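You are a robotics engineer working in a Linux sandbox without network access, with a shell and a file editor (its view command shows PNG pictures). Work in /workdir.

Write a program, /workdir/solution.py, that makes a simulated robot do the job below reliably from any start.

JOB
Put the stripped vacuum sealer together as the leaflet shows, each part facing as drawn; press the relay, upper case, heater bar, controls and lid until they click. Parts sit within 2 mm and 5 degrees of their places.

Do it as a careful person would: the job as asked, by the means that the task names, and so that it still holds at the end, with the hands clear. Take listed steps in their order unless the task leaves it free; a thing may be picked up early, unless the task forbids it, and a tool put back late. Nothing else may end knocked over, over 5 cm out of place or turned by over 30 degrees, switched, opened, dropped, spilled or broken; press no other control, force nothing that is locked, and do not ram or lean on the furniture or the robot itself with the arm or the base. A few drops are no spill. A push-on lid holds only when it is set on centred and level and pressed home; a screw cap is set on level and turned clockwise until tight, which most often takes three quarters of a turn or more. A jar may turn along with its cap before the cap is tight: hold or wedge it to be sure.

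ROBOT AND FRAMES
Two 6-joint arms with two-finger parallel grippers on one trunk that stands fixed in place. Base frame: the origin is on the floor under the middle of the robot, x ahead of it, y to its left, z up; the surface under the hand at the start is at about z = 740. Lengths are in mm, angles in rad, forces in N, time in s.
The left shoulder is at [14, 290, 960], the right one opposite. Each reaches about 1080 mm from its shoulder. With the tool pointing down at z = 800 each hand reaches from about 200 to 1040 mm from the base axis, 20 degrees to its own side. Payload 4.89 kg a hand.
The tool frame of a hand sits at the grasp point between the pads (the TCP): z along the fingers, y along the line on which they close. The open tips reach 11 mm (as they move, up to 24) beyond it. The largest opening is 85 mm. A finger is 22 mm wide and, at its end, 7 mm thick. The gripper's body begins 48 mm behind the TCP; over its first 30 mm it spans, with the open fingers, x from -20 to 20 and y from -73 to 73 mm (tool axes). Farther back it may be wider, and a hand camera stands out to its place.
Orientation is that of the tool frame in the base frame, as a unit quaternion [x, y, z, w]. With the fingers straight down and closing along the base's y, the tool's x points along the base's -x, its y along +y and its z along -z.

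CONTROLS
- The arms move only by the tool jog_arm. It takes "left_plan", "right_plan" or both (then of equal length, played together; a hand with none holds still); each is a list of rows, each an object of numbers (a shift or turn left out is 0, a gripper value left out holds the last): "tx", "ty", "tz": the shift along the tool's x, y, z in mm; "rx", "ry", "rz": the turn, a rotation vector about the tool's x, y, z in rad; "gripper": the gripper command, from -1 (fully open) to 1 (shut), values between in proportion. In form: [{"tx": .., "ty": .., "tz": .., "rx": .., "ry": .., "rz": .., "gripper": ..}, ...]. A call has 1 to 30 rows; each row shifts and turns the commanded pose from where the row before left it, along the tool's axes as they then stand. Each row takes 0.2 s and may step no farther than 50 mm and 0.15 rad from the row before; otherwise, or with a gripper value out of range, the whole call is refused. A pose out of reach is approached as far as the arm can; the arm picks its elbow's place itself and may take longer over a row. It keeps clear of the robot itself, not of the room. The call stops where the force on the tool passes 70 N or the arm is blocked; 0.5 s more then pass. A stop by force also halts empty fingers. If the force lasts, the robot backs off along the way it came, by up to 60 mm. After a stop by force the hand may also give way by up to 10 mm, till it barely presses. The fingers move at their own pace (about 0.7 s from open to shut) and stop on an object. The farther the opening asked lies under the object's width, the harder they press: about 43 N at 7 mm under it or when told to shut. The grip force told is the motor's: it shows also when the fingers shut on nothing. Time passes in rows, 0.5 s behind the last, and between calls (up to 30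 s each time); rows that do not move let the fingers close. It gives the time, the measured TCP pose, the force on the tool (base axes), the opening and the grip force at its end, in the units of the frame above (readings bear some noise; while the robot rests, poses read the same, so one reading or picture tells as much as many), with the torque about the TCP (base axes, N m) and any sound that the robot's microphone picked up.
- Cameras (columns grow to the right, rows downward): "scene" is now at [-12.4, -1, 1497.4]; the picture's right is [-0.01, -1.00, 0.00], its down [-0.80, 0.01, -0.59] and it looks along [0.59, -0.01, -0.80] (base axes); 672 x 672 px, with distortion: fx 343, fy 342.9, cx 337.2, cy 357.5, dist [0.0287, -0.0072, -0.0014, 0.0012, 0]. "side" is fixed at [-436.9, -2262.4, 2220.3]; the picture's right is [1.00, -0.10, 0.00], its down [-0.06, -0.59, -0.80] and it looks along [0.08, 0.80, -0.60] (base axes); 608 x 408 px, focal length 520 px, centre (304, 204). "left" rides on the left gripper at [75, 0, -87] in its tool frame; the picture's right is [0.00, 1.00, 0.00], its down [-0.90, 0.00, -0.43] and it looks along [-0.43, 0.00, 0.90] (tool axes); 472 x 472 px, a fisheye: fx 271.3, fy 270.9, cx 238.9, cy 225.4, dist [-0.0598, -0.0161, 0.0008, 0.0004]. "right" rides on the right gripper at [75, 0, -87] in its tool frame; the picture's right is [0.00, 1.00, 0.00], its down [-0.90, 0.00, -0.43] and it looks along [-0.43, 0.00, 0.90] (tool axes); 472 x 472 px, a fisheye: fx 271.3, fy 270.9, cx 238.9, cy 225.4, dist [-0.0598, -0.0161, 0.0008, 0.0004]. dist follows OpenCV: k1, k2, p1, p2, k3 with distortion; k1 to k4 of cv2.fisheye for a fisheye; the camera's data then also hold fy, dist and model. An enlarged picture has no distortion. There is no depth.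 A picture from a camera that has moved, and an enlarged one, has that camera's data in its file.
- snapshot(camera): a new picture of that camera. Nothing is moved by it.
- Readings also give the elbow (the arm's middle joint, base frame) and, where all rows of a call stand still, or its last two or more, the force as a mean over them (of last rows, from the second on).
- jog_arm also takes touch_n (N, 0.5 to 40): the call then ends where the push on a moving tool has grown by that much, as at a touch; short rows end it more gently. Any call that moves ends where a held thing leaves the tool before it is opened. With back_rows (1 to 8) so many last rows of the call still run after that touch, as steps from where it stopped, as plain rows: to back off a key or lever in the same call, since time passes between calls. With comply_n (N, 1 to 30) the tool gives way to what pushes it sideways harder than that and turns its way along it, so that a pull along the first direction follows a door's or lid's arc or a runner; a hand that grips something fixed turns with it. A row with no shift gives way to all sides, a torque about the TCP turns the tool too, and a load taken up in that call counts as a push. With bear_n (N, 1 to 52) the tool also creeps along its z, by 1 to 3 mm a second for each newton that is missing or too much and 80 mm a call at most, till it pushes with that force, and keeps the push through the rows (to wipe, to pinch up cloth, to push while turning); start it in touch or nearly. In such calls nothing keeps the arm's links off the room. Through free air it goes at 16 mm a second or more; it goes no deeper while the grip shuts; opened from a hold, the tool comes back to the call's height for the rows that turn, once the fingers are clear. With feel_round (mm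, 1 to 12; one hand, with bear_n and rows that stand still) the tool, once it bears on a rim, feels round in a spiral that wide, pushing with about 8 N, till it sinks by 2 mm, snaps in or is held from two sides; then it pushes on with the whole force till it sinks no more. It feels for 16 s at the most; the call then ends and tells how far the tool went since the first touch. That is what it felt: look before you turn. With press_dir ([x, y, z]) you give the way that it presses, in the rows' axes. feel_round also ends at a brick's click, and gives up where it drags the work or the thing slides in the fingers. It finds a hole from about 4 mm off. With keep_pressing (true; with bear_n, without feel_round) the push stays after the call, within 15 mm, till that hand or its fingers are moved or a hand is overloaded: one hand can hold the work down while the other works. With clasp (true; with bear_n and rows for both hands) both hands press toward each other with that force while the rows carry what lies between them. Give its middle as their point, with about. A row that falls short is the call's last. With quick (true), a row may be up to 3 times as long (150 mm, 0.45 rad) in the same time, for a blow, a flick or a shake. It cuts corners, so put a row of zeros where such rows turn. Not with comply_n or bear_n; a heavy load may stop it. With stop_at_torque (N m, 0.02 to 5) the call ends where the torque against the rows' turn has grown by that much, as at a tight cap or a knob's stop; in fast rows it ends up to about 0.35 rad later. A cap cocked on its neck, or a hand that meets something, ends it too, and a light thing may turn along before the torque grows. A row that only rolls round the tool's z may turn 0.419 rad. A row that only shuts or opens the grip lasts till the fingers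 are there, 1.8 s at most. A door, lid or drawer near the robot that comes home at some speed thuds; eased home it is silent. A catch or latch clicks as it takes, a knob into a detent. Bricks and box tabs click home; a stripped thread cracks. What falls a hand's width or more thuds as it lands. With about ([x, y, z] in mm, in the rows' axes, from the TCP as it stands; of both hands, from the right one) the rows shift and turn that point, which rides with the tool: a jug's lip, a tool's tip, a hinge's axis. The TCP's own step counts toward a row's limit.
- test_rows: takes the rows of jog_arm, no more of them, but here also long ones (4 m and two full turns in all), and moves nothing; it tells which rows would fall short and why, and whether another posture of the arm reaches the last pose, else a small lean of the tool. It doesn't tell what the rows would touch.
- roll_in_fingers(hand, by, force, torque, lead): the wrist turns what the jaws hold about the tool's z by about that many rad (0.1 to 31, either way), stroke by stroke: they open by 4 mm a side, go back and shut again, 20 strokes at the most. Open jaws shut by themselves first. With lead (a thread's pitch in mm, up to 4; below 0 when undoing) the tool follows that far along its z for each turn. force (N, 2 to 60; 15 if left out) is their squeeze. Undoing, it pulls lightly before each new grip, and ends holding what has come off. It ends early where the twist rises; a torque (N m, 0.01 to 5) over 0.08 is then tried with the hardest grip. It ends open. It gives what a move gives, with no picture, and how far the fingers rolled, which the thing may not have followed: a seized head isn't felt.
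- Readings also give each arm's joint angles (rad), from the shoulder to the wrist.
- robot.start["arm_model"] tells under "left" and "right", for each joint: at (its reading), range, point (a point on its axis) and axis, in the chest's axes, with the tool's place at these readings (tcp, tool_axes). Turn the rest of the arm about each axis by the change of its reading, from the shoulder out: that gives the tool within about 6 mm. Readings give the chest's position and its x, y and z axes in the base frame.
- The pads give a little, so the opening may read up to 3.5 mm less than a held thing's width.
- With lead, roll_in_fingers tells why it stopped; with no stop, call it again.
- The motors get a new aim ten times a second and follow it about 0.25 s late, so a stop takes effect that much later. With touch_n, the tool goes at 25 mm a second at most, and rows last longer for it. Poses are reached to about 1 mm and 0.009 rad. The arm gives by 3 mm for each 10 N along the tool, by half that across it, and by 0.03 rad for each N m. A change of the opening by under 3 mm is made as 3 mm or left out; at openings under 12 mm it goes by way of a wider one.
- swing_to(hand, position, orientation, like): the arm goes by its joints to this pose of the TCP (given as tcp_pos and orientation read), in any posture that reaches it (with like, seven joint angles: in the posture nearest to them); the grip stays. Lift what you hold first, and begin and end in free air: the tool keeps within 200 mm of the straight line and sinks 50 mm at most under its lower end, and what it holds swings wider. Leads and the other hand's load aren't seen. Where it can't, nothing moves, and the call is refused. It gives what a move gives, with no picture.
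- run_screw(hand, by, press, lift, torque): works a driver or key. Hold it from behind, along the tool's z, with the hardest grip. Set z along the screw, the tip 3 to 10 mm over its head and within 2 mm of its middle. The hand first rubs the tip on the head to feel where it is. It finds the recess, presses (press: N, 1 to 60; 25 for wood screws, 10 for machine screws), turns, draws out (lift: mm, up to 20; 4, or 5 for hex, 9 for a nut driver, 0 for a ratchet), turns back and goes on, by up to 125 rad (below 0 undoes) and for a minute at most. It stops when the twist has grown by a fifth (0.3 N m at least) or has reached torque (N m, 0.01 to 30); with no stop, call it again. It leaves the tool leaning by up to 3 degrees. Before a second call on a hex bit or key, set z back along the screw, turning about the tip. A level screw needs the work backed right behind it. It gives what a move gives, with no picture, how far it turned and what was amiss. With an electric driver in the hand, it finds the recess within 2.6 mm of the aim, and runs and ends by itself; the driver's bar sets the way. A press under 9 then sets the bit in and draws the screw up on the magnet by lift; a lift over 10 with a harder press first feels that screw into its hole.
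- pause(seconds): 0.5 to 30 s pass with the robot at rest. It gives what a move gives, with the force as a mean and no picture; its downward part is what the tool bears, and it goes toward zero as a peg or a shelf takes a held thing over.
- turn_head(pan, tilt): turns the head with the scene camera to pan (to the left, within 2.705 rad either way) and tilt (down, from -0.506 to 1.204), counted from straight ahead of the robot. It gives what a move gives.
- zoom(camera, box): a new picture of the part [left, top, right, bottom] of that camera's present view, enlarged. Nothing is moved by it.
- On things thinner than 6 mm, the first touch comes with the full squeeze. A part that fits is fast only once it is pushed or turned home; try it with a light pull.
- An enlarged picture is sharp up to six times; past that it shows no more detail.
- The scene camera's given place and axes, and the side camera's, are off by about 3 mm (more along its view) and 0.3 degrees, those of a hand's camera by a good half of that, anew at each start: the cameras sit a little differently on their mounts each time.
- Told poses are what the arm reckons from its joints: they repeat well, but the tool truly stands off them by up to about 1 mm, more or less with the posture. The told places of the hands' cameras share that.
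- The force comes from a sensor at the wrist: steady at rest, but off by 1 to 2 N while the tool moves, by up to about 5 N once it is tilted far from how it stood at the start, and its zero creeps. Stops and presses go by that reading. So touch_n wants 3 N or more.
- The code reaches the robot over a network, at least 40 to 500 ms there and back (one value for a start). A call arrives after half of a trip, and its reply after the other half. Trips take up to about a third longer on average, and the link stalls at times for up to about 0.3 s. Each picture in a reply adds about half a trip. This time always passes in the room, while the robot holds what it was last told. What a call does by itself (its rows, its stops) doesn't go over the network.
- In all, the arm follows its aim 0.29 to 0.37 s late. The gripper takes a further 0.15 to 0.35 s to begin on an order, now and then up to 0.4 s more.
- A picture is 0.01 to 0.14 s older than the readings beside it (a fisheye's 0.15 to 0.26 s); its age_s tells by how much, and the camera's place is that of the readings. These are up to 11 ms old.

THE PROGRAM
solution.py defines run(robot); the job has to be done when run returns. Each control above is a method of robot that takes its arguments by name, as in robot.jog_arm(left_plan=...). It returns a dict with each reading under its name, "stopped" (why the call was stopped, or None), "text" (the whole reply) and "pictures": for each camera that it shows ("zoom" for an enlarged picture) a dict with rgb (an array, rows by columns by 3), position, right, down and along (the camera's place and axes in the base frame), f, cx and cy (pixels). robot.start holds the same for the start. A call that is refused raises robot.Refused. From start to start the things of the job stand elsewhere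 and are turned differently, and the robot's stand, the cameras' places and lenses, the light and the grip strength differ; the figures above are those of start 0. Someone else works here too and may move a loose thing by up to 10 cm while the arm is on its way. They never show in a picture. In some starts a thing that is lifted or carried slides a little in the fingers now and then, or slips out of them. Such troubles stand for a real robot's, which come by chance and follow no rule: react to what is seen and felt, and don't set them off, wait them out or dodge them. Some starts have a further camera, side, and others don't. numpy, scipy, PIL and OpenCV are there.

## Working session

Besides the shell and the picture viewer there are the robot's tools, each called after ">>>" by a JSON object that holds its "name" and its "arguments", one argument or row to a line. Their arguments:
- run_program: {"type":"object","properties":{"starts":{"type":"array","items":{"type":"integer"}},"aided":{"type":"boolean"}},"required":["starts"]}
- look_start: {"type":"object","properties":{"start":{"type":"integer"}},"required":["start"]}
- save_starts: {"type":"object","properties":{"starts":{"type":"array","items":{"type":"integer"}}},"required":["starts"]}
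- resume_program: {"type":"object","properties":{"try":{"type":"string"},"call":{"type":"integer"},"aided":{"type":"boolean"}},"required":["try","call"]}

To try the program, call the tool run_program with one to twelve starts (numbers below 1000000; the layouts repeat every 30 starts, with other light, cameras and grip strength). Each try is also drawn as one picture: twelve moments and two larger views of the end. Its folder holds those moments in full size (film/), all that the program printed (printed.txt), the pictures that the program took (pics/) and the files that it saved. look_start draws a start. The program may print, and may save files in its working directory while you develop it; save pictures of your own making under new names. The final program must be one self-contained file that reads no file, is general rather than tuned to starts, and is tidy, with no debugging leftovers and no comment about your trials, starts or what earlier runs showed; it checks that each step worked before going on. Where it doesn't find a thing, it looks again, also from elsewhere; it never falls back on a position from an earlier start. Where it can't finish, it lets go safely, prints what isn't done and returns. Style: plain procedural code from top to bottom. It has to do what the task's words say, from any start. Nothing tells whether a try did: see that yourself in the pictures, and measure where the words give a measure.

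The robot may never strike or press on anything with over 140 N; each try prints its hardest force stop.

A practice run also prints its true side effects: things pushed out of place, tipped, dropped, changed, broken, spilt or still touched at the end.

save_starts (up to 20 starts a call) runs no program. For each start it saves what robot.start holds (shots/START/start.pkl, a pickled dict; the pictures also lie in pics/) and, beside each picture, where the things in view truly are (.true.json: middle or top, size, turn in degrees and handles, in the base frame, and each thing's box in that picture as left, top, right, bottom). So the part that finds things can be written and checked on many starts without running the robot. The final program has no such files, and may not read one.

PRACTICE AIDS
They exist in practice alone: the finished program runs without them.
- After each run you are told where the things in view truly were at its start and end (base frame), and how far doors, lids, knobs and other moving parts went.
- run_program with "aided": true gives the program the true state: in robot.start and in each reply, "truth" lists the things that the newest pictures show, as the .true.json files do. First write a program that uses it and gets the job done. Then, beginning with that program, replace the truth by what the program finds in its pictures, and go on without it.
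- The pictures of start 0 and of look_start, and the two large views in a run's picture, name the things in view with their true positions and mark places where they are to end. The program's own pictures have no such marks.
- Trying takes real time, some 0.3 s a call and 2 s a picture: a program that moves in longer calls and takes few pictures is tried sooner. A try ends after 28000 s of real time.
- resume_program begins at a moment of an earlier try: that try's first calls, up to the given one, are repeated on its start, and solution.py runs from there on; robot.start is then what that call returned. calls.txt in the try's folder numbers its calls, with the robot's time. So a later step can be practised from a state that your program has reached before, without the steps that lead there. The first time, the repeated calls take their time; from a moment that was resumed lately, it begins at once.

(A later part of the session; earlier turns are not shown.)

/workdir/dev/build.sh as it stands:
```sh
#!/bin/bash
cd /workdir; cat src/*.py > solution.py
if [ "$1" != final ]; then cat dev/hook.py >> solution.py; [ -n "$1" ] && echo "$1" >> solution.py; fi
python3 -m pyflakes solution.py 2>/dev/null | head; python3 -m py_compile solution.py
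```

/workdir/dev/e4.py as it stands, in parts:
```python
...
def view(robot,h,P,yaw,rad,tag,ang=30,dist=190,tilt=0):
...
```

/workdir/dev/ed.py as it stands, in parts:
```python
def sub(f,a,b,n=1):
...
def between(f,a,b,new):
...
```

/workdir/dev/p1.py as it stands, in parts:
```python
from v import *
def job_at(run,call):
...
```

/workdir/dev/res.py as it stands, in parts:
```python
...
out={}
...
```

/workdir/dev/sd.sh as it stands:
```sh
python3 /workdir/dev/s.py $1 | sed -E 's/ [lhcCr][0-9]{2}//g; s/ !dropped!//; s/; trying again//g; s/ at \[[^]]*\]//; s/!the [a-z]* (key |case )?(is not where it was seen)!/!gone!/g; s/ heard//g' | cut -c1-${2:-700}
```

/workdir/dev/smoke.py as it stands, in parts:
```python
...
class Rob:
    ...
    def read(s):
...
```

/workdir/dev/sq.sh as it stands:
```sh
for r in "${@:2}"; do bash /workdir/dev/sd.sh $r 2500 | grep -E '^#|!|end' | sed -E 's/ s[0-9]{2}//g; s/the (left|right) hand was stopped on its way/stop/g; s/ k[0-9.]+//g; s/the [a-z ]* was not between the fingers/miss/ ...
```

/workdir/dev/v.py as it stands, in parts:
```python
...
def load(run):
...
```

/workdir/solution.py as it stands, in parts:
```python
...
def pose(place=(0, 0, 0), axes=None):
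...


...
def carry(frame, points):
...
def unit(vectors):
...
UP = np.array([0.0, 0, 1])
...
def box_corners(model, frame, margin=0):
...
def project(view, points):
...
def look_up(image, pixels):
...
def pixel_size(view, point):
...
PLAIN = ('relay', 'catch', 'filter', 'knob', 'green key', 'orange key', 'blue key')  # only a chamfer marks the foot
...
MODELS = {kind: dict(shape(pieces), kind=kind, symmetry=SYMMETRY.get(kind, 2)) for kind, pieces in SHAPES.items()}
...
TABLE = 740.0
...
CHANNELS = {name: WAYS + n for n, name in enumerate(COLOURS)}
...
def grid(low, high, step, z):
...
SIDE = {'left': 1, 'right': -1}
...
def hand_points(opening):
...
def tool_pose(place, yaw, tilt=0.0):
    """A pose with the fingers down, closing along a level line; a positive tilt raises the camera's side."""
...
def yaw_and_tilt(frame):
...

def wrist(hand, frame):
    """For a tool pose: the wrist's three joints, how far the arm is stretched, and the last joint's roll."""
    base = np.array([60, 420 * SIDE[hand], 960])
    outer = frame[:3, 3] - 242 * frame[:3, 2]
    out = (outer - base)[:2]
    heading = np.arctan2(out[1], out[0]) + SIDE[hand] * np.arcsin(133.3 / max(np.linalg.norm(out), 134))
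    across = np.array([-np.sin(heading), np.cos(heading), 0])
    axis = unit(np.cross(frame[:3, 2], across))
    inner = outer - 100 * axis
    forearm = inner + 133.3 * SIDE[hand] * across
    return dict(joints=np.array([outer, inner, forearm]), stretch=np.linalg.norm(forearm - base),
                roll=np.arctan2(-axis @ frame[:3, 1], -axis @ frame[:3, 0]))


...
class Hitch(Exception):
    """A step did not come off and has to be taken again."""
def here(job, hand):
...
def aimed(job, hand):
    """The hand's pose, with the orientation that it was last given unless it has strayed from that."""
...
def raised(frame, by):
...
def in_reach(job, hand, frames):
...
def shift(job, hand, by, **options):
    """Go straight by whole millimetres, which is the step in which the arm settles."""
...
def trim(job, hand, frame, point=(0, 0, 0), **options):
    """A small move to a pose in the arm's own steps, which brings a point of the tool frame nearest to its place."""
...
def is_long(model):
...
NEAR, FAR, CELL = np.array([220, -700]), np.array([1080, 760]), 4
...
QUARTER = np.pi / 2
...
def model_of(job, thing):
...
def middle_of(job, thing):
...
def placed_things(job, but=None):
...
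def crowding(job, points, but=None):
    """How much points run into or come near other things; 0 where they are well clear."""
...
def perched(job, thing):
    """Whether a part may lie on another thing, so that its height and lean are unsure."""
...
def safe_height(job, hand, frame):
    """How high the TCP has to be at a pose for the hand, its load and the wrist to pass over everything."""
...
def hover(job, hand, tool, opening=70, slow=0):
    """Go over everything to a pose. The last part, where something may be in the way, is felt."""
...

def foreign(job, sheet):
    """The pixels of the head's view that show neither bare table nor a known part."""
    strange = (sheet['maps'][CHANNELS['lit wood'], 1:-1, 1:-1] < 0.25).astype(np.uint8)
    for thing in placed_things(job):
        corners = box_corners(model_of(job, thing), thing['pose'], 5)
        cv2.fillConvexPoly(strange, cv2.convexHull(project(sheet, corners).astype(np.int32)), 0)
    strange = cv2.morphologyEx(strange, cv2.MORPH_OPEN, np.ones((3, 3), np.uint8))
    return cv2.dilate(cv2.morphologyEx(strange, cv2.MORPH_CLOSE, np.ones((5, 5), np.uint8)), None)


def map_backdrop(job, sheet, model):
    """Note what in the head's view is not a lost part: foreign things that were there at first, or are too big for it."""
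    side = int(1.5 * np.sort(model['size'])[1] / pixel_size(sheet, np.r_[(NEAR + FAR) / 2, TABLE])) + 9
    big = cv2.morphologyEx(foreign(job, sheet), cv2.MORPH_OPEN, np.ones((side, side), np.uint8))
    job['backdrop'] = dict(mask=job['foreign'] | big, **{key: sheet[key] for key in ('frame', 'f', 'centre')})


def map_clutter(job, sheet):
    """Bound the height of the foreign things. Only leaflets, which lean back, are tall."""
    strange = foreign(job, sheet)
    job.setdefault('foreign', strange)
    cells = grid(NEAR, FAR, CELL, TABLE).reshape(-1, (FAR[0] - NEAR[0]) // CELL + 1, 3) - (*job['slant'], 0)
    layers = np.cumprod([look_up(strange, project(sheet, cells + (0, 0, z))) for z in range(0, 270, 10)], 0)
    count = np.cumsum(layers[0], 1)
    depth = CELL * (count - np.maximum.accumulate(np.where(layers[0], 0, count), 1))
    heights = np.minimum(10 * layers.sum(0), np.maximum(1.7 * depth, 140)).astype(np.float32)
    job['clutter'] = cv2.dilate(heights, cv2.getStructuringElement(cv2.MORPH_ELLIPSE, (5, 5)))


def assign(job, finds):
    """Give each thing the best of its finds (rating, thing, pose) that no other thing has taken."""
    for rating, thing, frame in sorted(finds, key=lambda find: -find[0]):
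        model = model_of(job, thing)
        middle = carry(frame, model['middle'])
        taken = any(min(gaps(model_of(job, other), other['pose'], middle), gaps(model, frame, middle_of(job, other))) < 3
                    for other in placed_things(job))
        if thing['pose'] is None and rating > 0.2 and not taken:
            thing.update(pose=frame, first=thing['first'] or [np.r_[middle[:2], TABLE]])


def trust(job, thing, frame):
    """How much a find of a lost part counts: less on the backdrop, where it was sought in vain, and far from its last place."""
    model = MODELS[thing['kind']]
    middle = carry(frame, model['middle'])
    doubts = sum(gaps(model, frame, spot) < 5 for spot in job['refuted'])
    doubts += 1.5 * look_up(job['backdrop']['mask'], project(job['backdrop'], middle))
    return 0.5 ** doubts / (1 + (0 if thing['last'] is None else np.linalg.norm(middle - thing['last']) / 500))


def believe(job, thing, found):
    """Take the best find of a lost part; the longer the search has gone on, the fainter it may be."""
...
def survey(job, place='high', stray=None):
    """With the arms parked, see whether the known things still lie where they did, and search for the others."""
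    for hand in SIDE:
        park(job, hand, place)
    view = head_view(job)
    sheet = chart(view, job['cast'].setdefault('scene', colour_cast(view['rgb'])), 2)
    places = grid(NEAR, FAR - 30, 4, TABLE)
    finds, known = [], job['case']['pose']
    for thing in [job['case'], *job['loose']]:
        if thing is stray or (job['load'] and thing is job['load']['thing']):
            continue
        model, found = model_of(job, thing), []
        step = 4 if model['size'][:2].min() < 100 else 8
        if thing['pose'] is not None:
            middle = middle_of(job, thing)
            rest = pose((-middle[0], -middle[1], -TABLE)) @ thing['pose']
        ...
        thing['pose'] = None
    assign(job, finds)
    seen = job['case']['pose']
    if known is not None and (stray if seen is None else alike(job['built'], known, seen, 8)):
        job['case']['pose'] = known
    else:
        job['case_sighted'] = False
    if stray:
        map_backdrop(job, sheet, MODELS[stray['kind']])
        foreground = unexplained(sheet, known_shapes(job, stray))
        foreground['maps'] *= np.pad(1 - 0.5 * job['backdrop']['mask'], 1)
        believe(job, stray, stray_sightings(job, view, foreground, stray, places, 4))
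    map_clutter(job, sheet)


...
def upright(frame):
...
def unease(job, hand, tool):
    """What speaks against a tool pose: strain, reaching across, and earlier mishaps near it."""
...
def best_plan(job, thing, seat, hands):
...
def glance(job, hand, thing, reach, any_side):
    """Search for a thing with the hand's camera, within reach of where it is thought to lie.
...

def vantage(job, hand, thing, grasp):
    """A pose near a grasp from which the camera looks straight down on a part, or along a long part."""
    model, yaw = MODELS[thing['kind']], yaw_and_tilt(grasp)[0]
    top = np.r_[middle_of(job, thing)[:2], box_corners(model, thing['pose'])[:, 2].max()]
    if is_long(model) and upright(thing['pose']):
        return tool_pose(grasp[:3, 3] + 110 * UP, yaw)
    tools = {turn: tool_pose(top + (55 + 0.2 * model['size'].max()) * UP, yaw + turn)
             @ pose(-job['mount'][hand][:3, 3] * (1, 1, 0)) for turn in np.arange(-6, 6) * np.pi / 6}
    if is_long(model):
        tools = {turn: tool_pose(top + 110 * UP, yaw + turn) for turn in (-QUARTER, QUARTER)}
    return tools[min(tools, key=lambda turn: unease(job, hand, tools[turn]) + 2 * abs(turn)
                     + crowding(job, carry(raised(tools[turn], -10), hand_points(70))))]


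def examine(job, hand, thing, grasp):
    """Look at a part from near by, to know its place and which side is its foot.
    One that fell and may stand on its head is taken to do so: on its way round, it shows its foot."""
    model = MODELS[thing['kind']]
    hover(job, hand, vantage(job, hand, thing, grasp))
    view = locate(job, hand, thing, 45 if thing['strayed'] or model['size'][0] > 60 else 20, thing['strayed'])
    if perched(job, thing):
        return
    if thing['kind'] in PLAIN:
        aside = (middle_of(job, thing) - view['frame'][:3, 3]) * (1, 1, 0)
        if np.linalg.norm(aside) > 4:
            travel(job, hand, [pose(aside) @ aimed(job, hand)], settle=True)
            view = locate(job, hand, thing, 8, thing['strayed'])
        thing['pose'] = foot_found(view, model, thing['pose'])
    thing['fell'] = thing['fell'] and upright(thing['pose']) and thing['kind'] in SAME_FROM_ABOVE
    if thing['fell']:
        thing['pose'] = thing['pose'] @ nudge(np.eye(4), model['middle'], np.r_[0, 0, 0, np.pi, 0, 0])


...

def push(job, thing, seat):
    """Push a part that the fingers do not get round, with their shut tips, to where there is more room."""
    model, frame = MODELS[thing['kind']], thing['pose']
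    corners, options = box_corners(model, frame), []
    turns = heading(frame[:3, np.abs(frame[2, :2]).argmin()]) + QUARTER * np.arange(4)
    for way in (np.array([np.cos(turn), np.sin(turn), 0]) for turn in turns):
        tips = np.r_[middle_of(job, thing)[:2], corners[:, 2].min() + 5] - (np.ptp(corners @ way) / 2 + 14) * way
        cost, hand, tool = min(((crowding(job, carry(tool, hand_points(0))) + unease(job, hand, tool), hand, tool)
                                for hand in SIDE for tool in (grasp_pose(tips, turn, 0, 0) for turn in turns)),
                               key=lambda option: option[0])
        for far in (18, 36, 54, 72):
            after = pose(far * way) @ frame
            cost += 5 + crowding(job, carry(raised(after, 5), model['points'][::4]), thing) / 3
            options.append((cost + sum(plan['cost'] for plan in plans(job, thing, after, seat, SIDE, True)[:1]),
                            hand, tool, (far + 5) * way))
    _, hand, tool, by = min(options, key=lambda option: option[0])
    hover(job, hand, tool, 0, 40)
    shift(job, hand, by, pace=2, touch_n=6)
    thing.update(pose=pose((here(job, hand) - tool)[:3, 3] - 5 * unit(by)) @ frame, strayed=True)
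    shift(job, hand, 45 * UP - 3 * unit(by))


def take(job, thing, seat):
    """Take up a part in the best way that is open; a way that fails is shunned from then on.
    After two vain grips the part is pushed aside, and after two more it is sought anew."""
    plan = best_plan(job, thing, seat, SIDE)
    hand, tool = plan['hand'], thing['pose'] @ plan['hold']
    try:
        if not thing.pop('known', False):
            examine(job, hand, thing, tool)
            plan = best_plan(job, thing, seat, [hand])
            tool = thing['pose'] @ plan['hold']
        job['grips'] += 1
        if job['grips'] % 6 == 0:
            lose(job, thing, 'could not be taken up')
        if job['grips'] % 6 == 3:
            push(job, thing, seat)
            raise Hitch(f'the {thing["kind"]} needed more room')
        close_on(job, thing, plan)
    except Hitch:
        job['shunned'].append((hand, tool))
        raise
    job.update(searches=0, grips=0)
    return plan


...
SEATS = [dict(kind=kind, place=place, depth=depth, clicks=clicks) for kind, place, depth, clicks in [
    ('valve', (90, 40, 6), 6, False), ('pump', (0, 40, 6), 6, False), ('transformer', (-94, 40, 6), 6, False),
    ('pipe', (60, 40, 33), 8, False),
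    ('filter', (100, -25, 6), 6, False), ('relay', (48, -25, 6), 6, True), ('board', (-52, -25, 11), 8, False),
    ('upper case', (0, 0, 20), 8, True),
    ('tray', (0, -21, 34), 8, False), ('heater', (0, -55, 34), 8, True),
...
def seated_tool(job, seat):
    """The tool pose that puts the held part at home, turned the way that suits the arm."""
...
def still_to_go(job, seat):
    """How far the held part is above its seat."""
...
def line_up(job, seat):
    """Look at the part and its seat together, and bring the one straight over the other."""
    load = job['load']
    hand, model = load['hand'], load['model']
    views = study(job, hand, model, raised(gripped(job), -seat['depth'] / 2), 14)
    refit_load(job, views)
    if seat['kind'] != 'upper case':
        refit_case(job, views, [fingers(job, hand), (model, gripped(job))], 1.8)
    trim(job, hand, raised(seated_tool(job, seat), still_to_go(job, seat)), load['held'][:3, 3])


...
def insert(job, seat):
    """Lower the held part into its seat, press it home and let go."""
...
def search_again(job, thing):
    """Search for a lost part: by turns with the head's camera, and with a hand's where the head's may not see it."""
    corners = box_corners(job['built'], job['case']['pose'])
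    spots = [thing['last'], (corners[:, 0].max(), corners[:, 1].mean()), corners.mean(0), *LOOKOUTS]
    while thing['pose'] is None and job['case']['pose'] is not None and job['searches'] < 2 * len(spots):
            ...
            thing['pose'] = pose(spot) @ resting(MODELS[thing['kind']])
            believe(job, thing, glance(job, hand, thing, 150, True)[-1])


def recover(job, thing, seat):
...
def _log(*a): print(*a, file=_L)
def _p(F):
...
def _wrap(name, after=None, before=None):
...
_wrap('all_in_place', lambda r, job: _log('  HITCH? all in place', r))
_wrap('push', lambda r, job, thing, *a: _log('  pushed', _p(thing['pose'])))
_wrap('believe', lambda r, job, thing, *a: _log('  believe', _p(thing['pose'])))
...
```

```bash
cd /workdir/dev && cat ed.py | head -20; cat > /tmp/e1.py <<'E'
from ed import *
between(F,'def vantage(','def examine(','''def vantage(job, hand, thing, grasp):
    """A pose near a grasp from which the camera looks straight down on a part, or along a long part.
    It is drawn toward the shoulder if the part lies far out."""
    model, yaw = MODELS[thing['kind']], yaw_and_tilt(grasp)[0]
    top = np.r_[middle_of(job, thing)[:2], box_corners(model, thing['pose'])[:, 2].max()]
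    if not is_long(model):
        tools = {turn: tool_pose(top + (55 + 0.2 * model['size'].max()) * UP, yaw + turn)
                 @ pose(-job['mount'][hand][:3, 3] * (1, 1, 0)) for turn in np.arange(-6, 6) * np.pi / 6}
    elif upright(thing['pose']):
        tools = {0: tool_pose(grasp[:3, 3] + 110 * UP, yaw)}
    else:
        tools = {turn: tool_pose(top + 110 * UP, yaw + turn) for turn in (-QUARTER, QUARTER)}
    inward = unit((shoulder(hand) - top) * (1, 1, 0))
    options = [(2 * abs(turn) + 2 * back, pose(back * inward) @ tool)
               for turn, tool in tools.items() for back in range(0, 101, 20)]
    return min(options, key=lambda option: option[0] + unease(job, hand, option[1])
               + crowding(job, carry(raised(option[1], -10), hand_points(70))))[1]


''')
sub(F,'''    if thing['kind'] in PLAIN:
        aside = (middle_of(job, thing) - view['frame'][:3, 3]) * (1, 1, 0)
        if np.linalg.norm(aside) > 4:
''','''    aside = (middle_of(job, thing) - view['frame'][:3, 3]) * (1, 1, 0)
    if thing['kind'] in PLAIN and in_reach(job, hand, [pose(aside) @ aimed(job, hand)]):
        if np.linalg.norm(aside) > 4:
''')
sub(D,'''def wrist(hand, frame):''','''def shoulder(hand):
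    return np.array([60, 420 * SIDE[hand], 960])


def wrist(hand, frame):''')
sub(D,'''    base = np.array([60, 420 * SIDE[hand], 960])
''','''    base = shoulder(hand)
''')
sub(F,'''def push(job, thing, seat):
    """Push a part that the fingers do not get round, with their shut tips, to where there is more room."""''','''def make_room(job, thing, seat, limit):
    """Push a part with the shut fingertips to where it is easier to grip, if that costs less than the limit."""''')
sub(F,'''    _, hand, tool, by = min(options, key=lambda option: option[0])
    hover(job, hand, tool, 0, 40)
''','''    cost, hand, tool, by = min(options, key=lambda option: option[0])
    if cost > limit:
        return
    hover(job, hand, tool, 0, 40)
''')
sub(F,'''    shift(job, hand, 45 * UP - 3 * unit(by))
''','''    shift(job, hand, 45 * UP - 3 * unit(by))
    raise Hitch(f'the {thing["kind"]} needed more room')
''')
sub(F,'''            push(job, thing, seat)
            raise Hitch(f'the {thing["kind"]} needed more room')
''','''            make_room(job, thing, seat, np.inf)
        if plan['cost'] > 200 and not perched(job, thing):
            make_room(job, thing, seat, plan['cost'] / 2)
''')
sub(F,'''    After two vain grips the part is pushed aside, and after two more it is sought anew."""''','''    A part that is hemmed in, or was twice gripped in vain, is pushed aside; after two more grips it is sought anew."""''')
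between(T,'def foreign(','def assign(','''def foreign(job):
    """The pixels of the head's last view that show neither bare table nor a known part."""
    strange = job['overview']['covered'].copy()
    for thing in placed_things(job):
        corners = box_corners(model_of(job, thing), thing['pose'], 5)
        cv2.fillConvexPoly(strange, cv2.convexHull(project(job['overview'], corners).astype(np.int32)), 0)
    strange = cv2.morphologyEx(strange, cv2.MORPH_OPEN, np.ones((3, 3), np.uint8))
    return cv2.dilate(cv2.morphologyEx(strange, cv2.MORPH_CLOSE, np.ones((5, 5), np.uint8)), None)


def map_backdrop(job, model):
    """Note what in the head's view is not a lost part: foreign things that were there at first, or are too big for it."""
    side = int(1.5 * np.sort(model['size'])[1] / pixel_size(job['overview'], np.r_[(NEAR + FAR) / 2, TABLE])) + 9
    job['backdrop'] = job['foreign'] | cv2.morphologyEx(foreign(job), cv2.MORPH_OPEN, np.ones((side, side), np.uint8))


def map_clutter(job):
    """Bound the height of the foreign things. Only leaflets, which lean back, are tall."""
    strange = foreign(job)
    job.setdefault('foreign', strange)
    cells = grid(NEAR, FAR, CELL, TABLE).reshape(-1, (FAR[0] - NEAR[0]) // CELL + 1, 3) - (*job['slant'], 0)
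    layers = np.cumprod([look_up(strange, project(job['overview'], cells + (0, 0, z))) for z in range(0, 270, 10)], 0)
    count = np.cumsum(layers[0], 1)
    depth = CELL * (count - np.maximum.accumulate(np.where(layers[0], 0, count), 1))
    heights = np.minimum(10 * layers.sum(0), np.maximum(1.7 * depth, 140)).astype(np.float32)
    job['clutter'] = cv2.dilate(heights, cv2.getStructuringElement(cv2.MORPH_ELLIPSE, (5, 5)))


''')
sub(T,"look_up(job['backdrop']['mask'], project(job['backdrop'], middle))","look_up(job['backdrop'], project(job['overview'], middle))")
sub(T,'''    places = grid(NEAR, FAR - 30, 4, TABLE)
''','''    job['overview'] = dict({key: sheet[key] for key in ('frame', 'f', 'centre')},
                           covered=(sheet['maps'][CHANNELS['lit wood'], 1:-1, 1:-1] < 0.25).astype(np.uint8))
    places = grid(NEAR, FAR - 30, 4, TABLE)
''')
sub(T,"map_backdrop(job, sheet, MODELS[stray['kind']])","map_backdrop(job, MODELS[stray['kind']])")
sub(T,"job['backdrop']['mask']","job['backdrop']")
sub(T,"    map_clutter(job, sheet)","    map_clutter(job)")
sub(G,'''            believe(job, thing, glance(job, hand, thing, 150, True)[-1])
''','''            believe(job, thing, glance(job, hand, thing, 150, True)[-1])
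            map_clutter(job)
''')
sub(H,"_wrap('push', lambda r, job, thing, *a: _log('  pushed', _p(thing['pose'])))","_wrap('make_room', lambda r, job, thing, *a: _log('  no push'))")
E
python3 -c "import sys;sys.path.insert(0,'.');exec(open('/tmp/e1.py').read())"; grep -n "push\|backdrop\|map_clutter\|foreign" *.py *.sh | grep -v '^[a-f][0-9]' | cut -c1-200; cd ..; bash dev/build.sh; python3 -m pyflakes solution.py | head; cat dev/res.py
```

```text
def sub(f,a,b,n=1):
    f='/workdir/'+f;s=open(f).read()
    assert s.count(a)==n,(f,a,s.count(a))
    open(f,'w').write(s.replace(a,b))
def between(f,a,b,new):
    f='/workdir/'+f;s=open(f).read();i=s.index(a);j=s.index(b,i) if b else len(s)
    open(f,'w').write(s[:i]+new+s[j:])
A,B,C,D,T,F,G,H='src/a_geom.py','src/b_parts.py','src/c_find.py','src/d_hand.py','src/e_table.py','src/f_pick.py','src/g_seat.py','dev/hook.py'
hook.py:69:_wrap('make_room', lambda r, job, thing, *a: _log('  no push'))
res.py:8:    if 'foreign' not in st: st['foreign']=st.pop('backdrop')
smoke.py:6:if 'foreign' not in j: j['foreign']=j.pop('backdrop')
# usage: res.py RUN:CALL ...  -> appends to solution.py a begin() that resumes from the saved job state (chosen by the robot's time)
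import sys,glob,pickle,base64,zlib,re
out={}
for a in sys.argv[1:]:
    run,call=a.split(':');call=int(call);d=glob.glob(f'/workdir/runs/{run}*')[0]
    st=pickle.loads(pickle.load(open(d+'/log.pkl','rb'))['states'][call])
    for k,l in st['lens'].items(): st['lens'][k]=dict(l,rgb=l['rgb'].shape)
    if 'foreign' not in st: st['foreign']=st.pop('backdrop')
    t=[float(m[2]) for m in re.finditer(r'#(\d+) t(\d+) ',open(d+'/log.txt').read()) if int(m[1])<=call][-1]
    out[t]=(call,base64.b64encode(zlib.compress(pickle.dumps(st))).decode())
open('/workdir/solution.py','a').write(f'''
import base64 as _b64, zlib as _zl
_STATES = {out!r}
def begin(job):
    _N[0], b = _STATES[min(_STATES, key=lambda t: abs(t - job['read']['t']))]
    job.update(_pk.loads(_zl.decompress(_b64.b64decode(b))))
    for l in job['lens'].values(): l['rgb'] = np.zeros(l['rgb'], np.uint8)
    build(job)
''')
print(list(out))
python3.13: No module named pyflakes
```

```bash
cd /workdir/dev && cat > /tmp/e1.py <<'E'
from ed import *
sub(F,'''    options = [(2 * abs(turn) + 2 * back, pose(back * inward) @ tool)
               for turn, tool in tools.items() for back in range(0, 101, 20)]''','''    options = [(2 * abs(turn) + 2 * abs(back), pose(back * inward) @ tool)
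               for turn, tool in tools.items() for back in range(-40, 101, 20)]''')
sub(F,"It is drawn toward the shoulder if the part lies far out.","It is drawn aside where the arm would be strained there.")
E
python3 -c "import sys;sys.path.insert(0,'.');exec(open('/tmp/e1.py').read())"; cat > /tmp/t1.py <<'E'
from p1 import *
for run,call in (('035_start13',213),('035_start12',51)):
  j=job_at(run,call)
  for seat in SEATS[len(j['done']):]:
    th=[t for t in j['loose'] if t['kind']==seat['kind']][0]
    t0=time.time();p=best_plan(j,th,seat,SIDE);tool=th['pose']@p['hold'];h=p['hand'];t1=time.time()
    v=vantage(j,h,th,tool)
    print(th['kind'],middle_of(j,th).round(),h,p['purpose'],'%.0f'%p['cost'],np.degrees(yaw_and_tilt(tool)).round(),'stretch %.0f'%wrist(h,tool)['stretch'],'| van',v[:3,3].round(),'safe %.0f'%safe_height(j,h,v),'str %.0f'%wrist(h,v)['stretch'],'%.1f %.1f s'%(t1-t0,time.time()-t1))
    j['loose']=[t for t in j['loose'] if t is not th]
E
python3 -c "import sys;sys.path.insert(0,'.');exec(open('/tmp/t1.py').read())"; cd ..; bash dev/build.sh; python3 dev/res.py 035_start13:213 035_start12:51;  python3 -m py_compile solution.py
```

```text
upper case [846. -13. 766.] right fetch 47 [ 89. -23.] stretch 771 | van [833. -49. 893.] safe 833 str 767 0.1 0.0 s
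tray [619. 448. 747.] left seat 2 [ 7. -0.] stretch 447 | van [619. 448. 882.] safe 785 str 473 0.0 0.0 s
heater [713. 393. 746.] left seat 1 [ 5. -0.] stretch 542 | van [713. 393. 881.] safe 793 str 564 0.0 0.0 s
gasket [700. 321. 746.] left seat 1 [ 0. -0.] stretch 536 | van [700. 321. 879.] safe 781 str 558 0.0 0.0 s
knob [1000. -242.  747.] right fetch 45 [ 58. -23.] stretch 782 | van [ 932. -281.  814.] safe 781 str 779 0.5 0.1 s
catch [ 761. -418.  746.] right fetch 41 [-77.  -0.] stretch 591 | van [ 838. -398.  812.] safe 795 str 673 0.1 0.1 s
catch [ 583. -266.  746.] right turn 3 [140. -36.] stretch 548 | van [ 521. -217.  812.] safe 781 str 397 0.0 0.1 s
blue key [ 545. -313.  747.] right seat 2 [-15.  -0.] stretch 382 | van [ 621. -332.  813.] safe 781 str 462 0.0 0.1 s
orange key [ 612. -190.  747.] right seat 3 [-32.  -0.] stretch 486 | van [ 680. -230.  813.] safe 795 str 543 0.0 0.1 s
green key [ 628. -252.  747.] right seat 2 [24. -0.] stretch 480 | van [ 700. -219.  813.] safe 781 str 565 0.0 0.1 s
display [ 812. -327.  747.] right seat 3 [-58.  -0.] stretch 648 | van [ 855. -392.  818.] safe 781 str 692 0.0 0.1 s
lid [700. 219. 753.] left seat 3 [-1. -0.] stretch 562 | van [700. 213. 887.] safe 807 str 584 0.0 0.0 s
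pump [ 678. -293.  757.] right fetch 572 [-9.  0.] stretch 507 | van [ 747. -264.  847.] safe 833 str 606 0.1 0.2 s
transformer [ 678. -225.  759.] right seat 8 [-23.  -0.] stretch 538 | van [ 748. -253.  842.] safe 789 str 608 0.0 0.2 s
pipe [776. -86. 748.] right seat 6 [60.  0.] stretch 680 | van [839. -46. 827.] safe 831 str 762 0.0 0.2 s
filter [839. -72. 750.] right seat 37 [30. -0.] stretch 745 | van [ 879. -136.  819.] safe 797 str 763 0.3 0.2 s
relay [ 521. -168.  747.] left turn 6 [-17. -36.] stretch 529 | van [ 595. -191.  814.] safe 781 str 708 0.0 0.2 s
board [ 804. -169.  748.] right seat 7 [6. 0.] stretch 675 | van [ 878. -159.  831.] safe 795 str 757 0.0 0.1 s
upper case [787. 152. 766.] left seat 3 [-86.   0.] stretch 704 | van [827. 155. 896.] safe 833 str 723 0.0 0.0 s
tray [580. 487. 747.] left seat 1 [19.  0.] stretch 411 | van [580. 487. 882.] safe 781 str 439 0.0 0.0 s
heater [824. 411. 746.] left seat 1 [ 5. -0.] stretch 655 | van [824. 411. 881.] safe 807 str 673 0.0 0.0 s
gasket [799. 549. 746.] left seat 2 [1. 0.] stretch 640 | van [799. 549. 879.] safe 781 str 658 0.0 0.0 s
knob [ 894. -199.  747.] right seat 31 [-1.  0.] stretch 754 | van [ 933. -263.  814.] safe 781 str 782 0.3 0.1 s
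catch [ 706. -169.  746.] right fetch 40 [33. -0.] stretch 583 | van [ 768. -126.  812.] safe 781 str 662 0.2 0.1 s
catch [ 842. -243.  746.] right turn 2 [133.  54.] stretch 630 | van [ 789. -189.  812.] safe 781 str 660 0.0 0.1 s
blue key [ 435. -236.  747.] right seat 4 [62.  0.] stretch 300 | van [ 468. -169.  813.] safe 795 str 372 0.0 0.1 s
orange key [ 531. -226.  747.] right seat 5 [-45.  -0.] stretch 396 | van [ 603. -205.  813.] safe 781 str 478 0.0 0.1 s
green key [666. -30. 747.] left seat 4 [-93.   0.] stretch 646 | van [ 662. -107.  813.] safe 781 str 695 0.0 0.1 s
display [ 449. -107.  747.] left seat 4 [-41.  -0.] stretch 544 | van [ 507. -158.  818.] safe 781 str 627 0.0 0.1 s
lid [710. 350. 753.] left seat 1 [-0.  0.] stretch 543 | van [710. 344. 887.] safe 807 str 566 0.0 0.0 s
[398.0, 113.0]
```

>>> {"name": "resume_program", "arguments": {
  "try": "035_start13",
  "call": 213
}}

```text
start 13: the program ran to its end; ended at 1088 s after 376 calls; force stops 0; side effects: none; picture: runs/036_start13/film.png
truly, at the start (base frame, mm): lower case middle [612.0, 36.0, 754.0], turned -171.0 degrees; transformer middle [612.0, -337.0, 759.0], turned 0.0 degrees; small pump middle [544.0, -157.0, 757.0], turned 120.0 degrees; air valve middle [709.0, -161.0, 757.0], turned -98.0 degrees; air filter middle [731.0, -308.0, 750.0], turned -123.0 degrees; air pipe middle [649.0, -178.0, 748.0], turned 94.0 degrees; control board middle [798.0, -240.0, 748.0], turned 9.0 degrees; drip tray middle [617.0, 438.0, 747.0], turned 9.0 degrees; oblong gasket middle [698.0, 315.0, 746.0], turned 1.0 degrees; relay middle [868.0, -372.0, 747.0], turned 120.0 degrees; upper case middle [843.0, -15.0, 766.0], turned -90.0 degrees; heater bar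 middle [706.0, 386.0, 746.0], turned 6.0 degrees; lid catch middle [585.0, -265.0, 746.0], turned 140.0 degrees; lid catch middle [762.0, -414.0, 746.0], turned -168.0 degrees; green key top middle [630.0, -251.0, 747.0], turned 24.0 degrees; orange key top middle [613.0, -190.0, 747.0], turned -31.0 degrees
truly, at the end (base frame, mm): lower case middle [613.0, 36.0, 754.0], turned -171.0 degrees; transformer middle [711.0, 12.0, 765.0], turned 10.0 degrees; small pump middle [619.0, -3.0, 763.0], turned -171.0 degrees; air valve middle [531.0, -17.0, 763.0], turned -171.0 degrees; air filter middle [510.0, 45.0, 756.0], turned -118.0 degrees; air pipe middle [560.0, -12.0, 781.0], turned 10.0 degrees; control board middle [659.0, 69.0, 759.0], turned 9.0 degrees; drip tray middle [610.0, 57.0, 781.0], turned 9.0 degrees; oblong gasket middle [609.0, 57.0, 784.0], turned 9.0 degrees; relay middle [561.0, 53.0, 756.0], turned 10.0 degrees; upper case middle [613.0, 36.0, 786.0], turned -171.0 degrees; heater bar middle [604.0, 91.0, 780.0], turned 9.0 degrees; lid catch middle [480.0, 45.0, 783.0], turned 9.0 degrees; lid catch middle [735.0, 87.0, 783.0], turned -171.0 degrees; green key top middle [588.0, -10.0, 804.0], turned 10.0 degrees; orange key top middle [553.0, -16.0, 804.0], turned 9.0 degrees
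The sealer is put together.
```

>>> {"name": "resume_program", "arguments": {
  "try": "035_start12",
  "call": 51
}}

```text
start 12: the program ran to its end; ended at 1668 s after 692 calls; force stops 0; side effects: none; picture: runs/037_start12/film.png
truly, at the start (base frame, mm): lower case middle [626.0, 131.0, 754.0], turned -90.0 degrees; transformer middle [679.0, -227.0, 759.0], turned 156.0 degrees; small pump middle [679.0, -295.0, 757.0], turned 172.0 degrees; air valve middle [552.0, -78.0, 757.0], turned -175.0 degrees; air filter middle [840.0, -74.0, 750.0], turned 73.0 degrees; air pipe middle [776.0, -87.0, 748.0], turned -119.0 degrees; control board middle [805.0, -171.0, 748.0], turned -174.0 degrees; drip tray middle [577.0, 484.0, 747.0], turned 19.0 degrees; oblong gasket middle [796.0, 547.0, 746.0], turned 1.0 degrees; relay middle [522.0, -170.0, 747.0], turned -107.0 degrees; upper case middle [786.0, 150.0, 766.0], turned -86.0 degrees; heater bar middle [822.0, 409.0, 746.0], turned 5.0 degrees; lid catch middle [843.0, -245.0, 746.0], turned 136.0 degrees; lid catch middle [707.0, -171.0, 746.0], turned 124.0 degrees; green key top middle [667.0, -32.0, 747.0], turned -3.0 degrees; orange key top middle [532.0, -228.0, 747.0], turned 45.0 degrees
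truly, at the end (base frame, mm): lower case middle [625.0, 130.0, 754.0], turned -91.0 degrees; transformer middle [666.0, 223.0, 765.0], turned -91.0 degrees; small pump middle [665.0, 130.0, 763.0], turned -90.0 degrees; air valve middle [664.0, 40.0, 763.0], turned -91.0 degrees; air pipe middle [664.0, 70.0, 781.0], turned -91.0 degrees; control board middle [600.0, 183.0, 759.0], turned -91.0 degrees; drip tray middle [604.0, 130.0, 781.0], turned 89.0 degrees; oblong gasket middle [604.0, 131.0, 784.0], turned -91.0 degrees; relay middle [599.0, 82.0, 756.0], turned -91.0 degrees; upper case middle [625.0, 130.0, 786.0], turned -91.0 degrees; heater bar middle [570.0, 131.0, 780.0], turned -91.0 degrees; lid catch middle [593.0, 1.0, 783.0], turned -91.0 degrees; lid catch middle [596.0, 259.0, 783.0], turned 89.0 degrees; green key top middle [666.0, 98.0, 804.0], turned 90.0 degrees; orange key top middle [666.0, 63.0, 804.0], turned 90.0 degrees; blue key top middle [666.0, 28.0, 804.0], turned 90.0 degrees
the pump needed more room; trying again
the right hand was stopped on its way; trying again
the right hand was stopped on its way; trying again
the heater is not home; trying again
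The sealer is put together.
```

```bash
cd /workdir && bash dev/sq.sh 300 036 037; grep -n -A40 '^== filter' runs/037_start12/log.txt | cut -c1-220 | head -44
```

```text
# 036_start13
end 545 s real, 589 calls, 100 views
# 037_start12
pump@51: Prf572 Prf666 !PUSH! Prf50 Prf50 T !stop! SURVEY Prf44 Prf44 T T !stop! SURVEY Prf71 Prf71 T turn turn T >10.1 >-0.3 [0.1]
upper case@328: T >13.7 >1.6 SNAP >-2.2
heater@390: T >13.4 >4.0 >2.6 [4.7] !the heater is not home! Plf45 T T >13.0 >2.2 >2.2 SNAP [0.1]
lid@711: T >11.3 >2.1 SNAP >-7.1
end 914 s real, 743 calls, 156 views
229:== filter (call 241, 327 s real)
230-  plan 36.5 right 18 32 seat
231-   #243 t586 r n27  -> [ 876.4 -137.4  819.1] y-62.0 t0.4 F[0.3, -0.9, 1.6] w70.7/0 
232-     sightings v35 ['0.67']
233-     best v36 locate filter m0.96 d[0.0 -0.0 -0.0 | 0.0 -0.0 0.0]
234-  located filter [839.4 -74.1 740.0 | 0.0 -0.0 -2.3] [839.37 -74.09 750.  ]
235-  plan 36.5 right 18 32 seat
236-   #248 t594 r n21  -> [839.4 -74.3 814.6] y27.9 t0.1 F[-0.5, -0.9, 0.8] w31.7/0 
237-   #249 t597 r n13 {'touch_n': 8} -> [839.1 -74.4 772.2] y27.9 t0.1 F[-0.6, -0.6, 1.1] w31.7/0 
238-   #250 t599 r n1  -> [839.1 -74.4 772.3] y27.9 t0.1 F[-0.1, -0.2, 1.1] w17.9/33 
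239-     best v37 close_on filter m0.62 d[0.1 -0.0 -0.0 | 0.0 -0.0 0.0]
240-  held [-0.5 -0.1 32.3 | 180.0 -0.1 30.0] vs plan [-0.4 -0.1 -0.9 | 0.0 -0.1 -0.0]
241-   #253 t603 r n10  -> [599.9  31.1 837.2] y30.4 t0.1 F[0.2, -0.5, 1.0] w17.9/33 
242-     best v38 refit_case built m0.66 d[0.4 0.4 0.0 | -0.0 0.0 -0.4]
243-   #255 t609 r n18 {'touch_n': 6} -> [598.9  32.2 788.9] y29.9 t0.1 F[-0.4, -0.6, 1.2] w17.9/33 
244-     best v39 refit_load filter m0.56 d[-0.0 0.0 -0.0 | -0.0 -0.0 -0.0]
245-     best v39 refit_load filter m0.62 d[0.1 0.2 -0.3 | 0.2 -0.3 0.0]
246-     best v39 refit_load filter m0.63 d[0.1 0.3 -0.4 | 0.2 -0.3 0.0]
247-     best v39 refit_case built m0.46 d[-0.3 -0.4 0.0 | -0.0 0.0 0.1]
248-   #257 t611 r n1  -> [599.1  31.1 788.8] y29.9 t0.1 F[-0.7, -0.4, 1.1] w17.9/33 
249-      to go 10.5 off [ 0.25 -0.2 ]
250-   #258 t616 r n22 {'touch_n': 10} -> [599.2  31.3 778.3] y29.9 t0.1 F[0.4, -0.9, 1.7] w17.9/33 TOUCH 17 
251-      to go -0.0 off [ 0.05 -0.1 ]
252-   #259 t618 r n1  -> [599.1  31.3 778.3] y29.9 t0.1 F[0.1, -0.9, 0.9] w26.4/0 
253-   #260 t619 r n1  -> [598.8  31.1 802.5] y29.9 t0.1 F[-0.2, -1.0, 0.8] w26.4/0 
254-   #261 t621 r n1  -> [599.1  31.4 803.5] y29.9 t0.1 F[-0.2, -0.6, 0.5] w0.0/29 
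255-   #262 t623 r n4  -> [598.7  31.2 799.9] y29.9 t0.1 F[-0.3, 0.4, 0.9] w0.0/29 
256-   #263 t627 r n18 {'touch_n': 8} -> [600.6  32.5 789.7] y29.9 t0.1 F[-0.1, -0.6, 2.6] w0.0/26 TOUCH 16 
257-   #264 t628 r n1  -> [599.1  30.8 809.5] y29.9 t0.1 F[-0.4, -0.7, 0.3] w0.0/30 
258-  proud -0.3
259-== relay (call 264, 352 s real)
260-  plan 5.7 left 20.0 34.0 turn
261-   #266 t634 r n20  -> [ 423.  -660.8 1028.4] y0.2 t-0.0 F[-0.5, 0.2, 0.4] w70.1/0 
262-   #267 t636 r n3  -> [ 420.4 -659.4 1030.7] y0.2 t-0.0 F[-0.5, -1.0, 0.3] w70.1/0 
263-   #269 t643 l n26  -> [ 593.7 -191.1  816. ] y-17.4 t0.0 F[0.0, -0.5, 0.3] w70.7/0 
264-     sightings v40 ['0.81', '0.66', '0.60', '0.54', '0.33', '0.31']
265-     best v41 locate relay m0.94 d[-0.1 -0.0 -0.0 | -0.0 -0.0 -0.1]
266-     best v41 locate relay m0.77 d[-0.1 -0.0 -0.0 | 0.0 0.0 0.1]
267-     best v41 locate relay m0.72 d[-0.1 -0.0 -0.0 | -0.0 -0.0 -0.1]
268-  located relay [530.4 -173.9 747.5 | 90.0 0.0 -107.0] [ 520.85 -171.    747.5 ]
269-     cuts 1.70
```

```bash
cd /workdir && python3 dev/v.py 037_start12 | tr ' ' '\n' | grep 'upper\|heater' | tr '\n' ' '; echo; grep -n -A85 '^== heater' runs/037_start12/log.txt | cut -c1-190 | grep -v 'refit_load' | sed -n 10,78p
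```

```text
53:locate:upper 54:locate:upper 55:locate:upper 56:locate:upper 57:locate:upper 58:locate:upper 59:close_on:upper 60:close_on:upper 61:bring_over:upper 62:line_up:upper 63:line_up:upper 72:locate:heater 73:locate:heater 74:locate:heater 75:close_on:heater 76:close_on:heater 77:bring_over:heater 78:line_up:heater 79:line_up:heater 80:close_on:heater 81:close_on:heater 82:locate:heater 83:locate:heater 84:locate:heater 85:close_on:heater 86:close_on:heater 87:bring_over:heater 88:line_up:heater 89:line_up:heater 
426-   #399 t936 l n1  -> [821.2 408.2 770.2] y4.5 t0.4 F[-0.2, 0.0, 0.2] w9.9/37 
427-     best v75 close_on heater m0.92 d[-0.2 0.0 -0.0 | -0.0 -0.0 0.1]
428-  held [-0.9 0.0 30.2 | 180.0 0.4 179.9] vs plan [-0.7 0.0 -0.6 | 0.0 -0.4 -0.1]
429-   #403 t943 l n17  -> [570.3 131.9 855.2] y-90.9 t0.3 F[0.3, 0.4, -1.3] w9.9/37 
430-     best v77 refit_case built m0.72 d[0.1 -1.1 0.0 | 0.0 -0.0 0.3]
431-   #405 t948 l n15 {'touch_n': 6} -> [570.4 130.8 816.9] y-90.8 t0.2 F[-0.2, -0.3, -0.2] w9.9/37 
435-     best v78 refit_case built m0.73 d[-0.1 -0.0 0.0 | 0.0 -0.0 0.1]
436-   #408 t952 l n1  -> [570.4 129.4 817.6] y-90.0 t0.2 F[-0.1, 0.1, -0.5] w9.9/36 
437-      to go 13.4 off [ 0.77 -0.27]
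438-   #409 t955 l n25 {'touch_n': 10} -> [570.4 129.1 808.2] y-90.2 t-0.0 F[0.4, 0.2, 1.2] w9.9/37 TOUCH 15 
439-      to go 4.0 off [ 1.2  -0.32]
440-   #410 t960 l n28 {'touch_n': 34} -> [570.7 128.8 806.8] y-90.2 t0.1 F[0.3, -0.1, 2.2] w9.9/37 TOUCH 18 
441-      to go 2.6 off [1.46 0.03]
442-   #411 t962 l n1  -> [570.4 129.5 806.4] y-90.2 t-0.0 F[-0.4, -0.7, 1.8] w17.6/0 
443-   #412 t963 l n1  -> [570.4 130.1 830.8] y-90.2 t0.1 F[0.7, 0.1, -0.9] w17.9/0 
444-   #413 t965 l n1  -> [570.6 130.  830.9] y-90.2 t0.1 F[0.6, 0.3, -1.0] w0.0/30 
445-   #414 t966 l n4  -> [570.4 128.9 821.1] y-90.2 t0.1 F[-0.3, 0.4, -0.3] w0.0/30 
446-   #415 t972 l n31 {'touch_n': 40} -> [570.8 129.1 814.8] y-90.4 t-0.6 F[-1.8, -0.2, 3.6] w0.0/28 TOUCH 25 
447-   #416 t974 l n1  -> [570.4 129.2 828.8] y-89.9 t-0.1 F[-0.1, 0.0, -0.7] w0.0/29 
448-  proud 4.7
449- HITCH the heater is not home
450-   #417 t975 l n2  -> [570.7 129.7 889.8] y-89.9 t-0.2 F[0.0, 0.7, -0.4] w0.0/30 
451-  plan 45.0 left 10 24 fetch
452-   #419 t979 l n5  -> [570.4 129.3 855.6] y-90.4 t-0.1 F[0.3, 0.6, 1.0] w24.0/0 
453-   #420 t982 l n13 {'touch_n': 8} -> [570.5 129.3 816.3] y-90.4 t-0.1 F[0.3, 0.3, 0.0] w24.0/0 
454-     borne 0.2
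455-   #422 t988 l n8 {'touch_n': 4} -> [570.8 128.9 808. ] y-90.4 t-0.1 F[-0.2, 0.1, 0.4] w24.0/0 
456-   #423 t989 l n1  -> [570.8 128.9 808.1] y-90.4 t-0.1 F[-0.3, -0.1, 0.6] w9.9/37 
457-     best v80 close_on heater m0.85 d[0.0 -1.2 -0.2 | -3.7 0.0 -0.0]
458-   #426 t993 l n6  -> [570.4 128.9 827.6] y-90.4 t-0.1 F[0.0, 0.4, -1.5] w9.9/37 
459-     borne 1.7
460-   #428 t997 l n5  -> [571.  129.3 868.2] y-90.4 t0.0 F[0.2, 0.4, -1.0] w9.9/37 
461-  held [-1.0 0.1 29.6 | -180.0 3.6 -180.0] vs plan [0.9 0.1 -1.2 | -0.0 -3.6 0.0]
462-   #430 t1003 l n17  -> [420.3 299.5 817.5] y-0.5 t3.6 F[-0.4, 0.3, 0.0] w9.9/37 
463-   #431 t1006 l n11 {'touch_n': 8} -> [420.7 299.4 783.5] y-0.5 t3.6 F[0.0, 0.0, -0.7] w9.9/37 
464-   #432 t1010 l n26 {'touch_n': 4} -> [421.8 299.5 770.3] y-0.5 t3.7 F[-0.1, 0.4, -0.6] w9.9/37 TOUCH 16 
465-   #433 t1012 l n1  -> [421.9 299.6 770.5] y-0.5 t3.6 F[0.1, 0.6, -0.3] w24.0/0 
466-   #434 t1013 l n2  -> [421.3 299.6 815.1] y-0.5 t3.6 F[0.1, 0.1, -0.5] w24.0/0 
467-  put down
468-  plan 1.3 left 10 24 seat
469-   #436 t1017 l n6  -> [421.1 299.6 881.5] y-0.5 t0.2 F[-0.7, 0.3, -0.5] w70.4/0 
470-     sightings v82 ['0.56', '0.38', '0.35', '0.35', '0.34', '0.31'] [421.5 299.4 740.0 | -0.0 0.0 179.4] []
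471-     best v83 locate heater m0.94 d[-0.1 -0.1 0.0 | -0.0 -0.0 0.1]
472-     best v83 locate heater m0.59 d[-3.1 -0.0 -0.0 | 0.0 0.0 0.2]
473-     best v83 locate heater m0.70 d[-2.6 -0.2 -0.0 | -0.0 0.0 0.1]
474-     best v83 locate heater m0.50 d[-0.2 -0.2 -0.0 | 0.0 0.0 0.2]
475-     best v83 locate heater m0.58 d[-2.6 0.0 -0.0 | 0.0 0.0 0.1]
476-     best v83 locate heater m0.52 d[-0.4 -0.1 0.0 | 0.0 -0.0 0.2]
477-  located heater [421.4 299.4 740.0 | 0.0 0.0 179.5] [421.43 299.36 746.05]
478-  plan 1.3 left 10 24 seat
479-   #441 t1031 l n6  -> [421.9 299.5 811.5] y-0.5 t0.2 F[-0.6, 0.5, 0.4] w24.0/0 
480-   #442 t1035 l n13 {'touch_n': 8} -> [422.  299.8 771.6] y-0.5 t0.2 F[-0.2, -0.1, 0.3] w24.0/0 
481-   #443 t1037 l n1  -> [421.8 299.5 770.4] y-0.5 t0.2 F[-0.9, 0.2, 0.8] w9.9/37 
482-     best v85 close_on heater m0.93 d[-0.2 0.1 -0.0 | -0.0 -0.0 -0.0]
483-  held [0.5 0.1 30.4 | 180.0 -0.2 0.0] vs plan [0.6 0.1 -0.4 | -0.0 -0.2 0.0]
484-   #447 t1043 l n17  -> [570.5 128.5 855. ] y-90.2 t0.0 F[-0.3, 0.5, -0.8] w9.9/36 
485-     best v87 refit_case built m0.71 d[0.3 -0.3 0.0 | 0.0 -0.0 0.1]
486-   #449 t1048 l n15 {'touch_n': 6} -> [570.4 128.6 817.4] y-90.2 t0.0 F[0.1, 0.2, -0.2] w9.9/37 
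490-     best v88 refit_case built m0.70 d[-0.1 0.4 0.0 | 0.0 -0.0 0.1]
491-   #452 t1051 l n1  -> [570.4 128.6 817.4] y-90.2 t0.0 F[0.3, 0.2, -0.3] w9.9/36 
492-      to go 13.0 off [ 0.36 -0.29]
493-   #453 t1056 l n25 {'touch_n': 10} -> [570.5 128.9 806.6] y-90.2 t0.0 F[0.1, -0.2, 0.7] w9.9/36 TOUCH 17 
494-      to go 2.2 off [ 0.06 -0.19]
495-   #454 t1060 l n26 {'touch_n': 34} -> [570.6 128.9 806.6] y-90.3 t0.0 F[-0.2, -0.5, 1.7] w9.9/37 TOUCH 16 
496-      to go 2.2 off [ 0.06 -0.09]
497-   #455 t1062 l n1  -> [570.3 128.9 806.5] y-90.2 t0.0 F[-0.6, 0.5, 2.4] w17.9/0 
498-   #456 t1063 l n1  -> [570.3 129.1 830.6] y-90.2 t0.0 F[0.0, 0.3, -0.7] w17.9/0 
499-   #457 t1065 l n1  -> [570.5 129.  830.8] y-90.2 t0.0 F[-0.2, 0.2, -0.7] w0.0/30 
500-   #458 t1067 l n4  -> [570.4 129.1 821.9] y-90.2 t0.0 F[0.7, 0.4, 0.0] w0.0/30 
```

```bash
cd /workdir && python3 dev/v.py 037_start12 53r,61r 2 1.0; grep -h -A1 'n1  ->' runs/03[5-7]_*/log.txt | grep 'to go' | tr -d '[]' | awk '{a=$5<0?-$5:$5;b=$6<0?-$6:$6;m=a>b?a:b; h[int(m*10)]++} END{for(i=0;i<16;i++)printf "%.1f:%d ",i/10,h[i]}'
```

```text
0.0:4 0.1:7 0.2:28 0.3:30 0.4:22 0.5:17 0.6:12 0.7:4 0.8:1 0.9:1 1.0:1 1.1:1 1.2:1 1.3:1 1.4:0 1.5:0 
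```

View /workdir/pics/m.png

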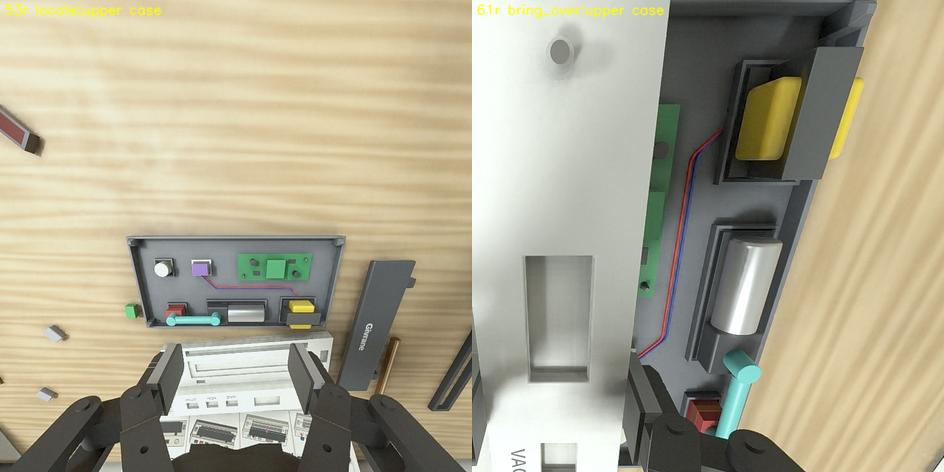

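```bash
cd /workdir/dev && cat > /tmp/e1.py <<'E'
from ed import *
sub(G,'''    trim(job, hand, raised(seated_tool(job, seat), still_to_go(job, seat)), load['held'][:3, 3])
''','''    tool, foot = raised(seated_tool(job, seat), still_to_go(job, seat)), load['held'][:3, 3]
    for _ in range(3):
        trim(job, hand, tool, foot)
        if np.abs(carry(tool - here(job, hand), foot)[:2]).max() < 0.6:
            break
''')
E
python3 -c "import sys;sys.path.insert(0,'.');exec(open('/tmp/e1.py').read())"; cd ..; bash dev/build.sh; python3 -m py_compile solution.py && echo ok
```

```text
ok
```

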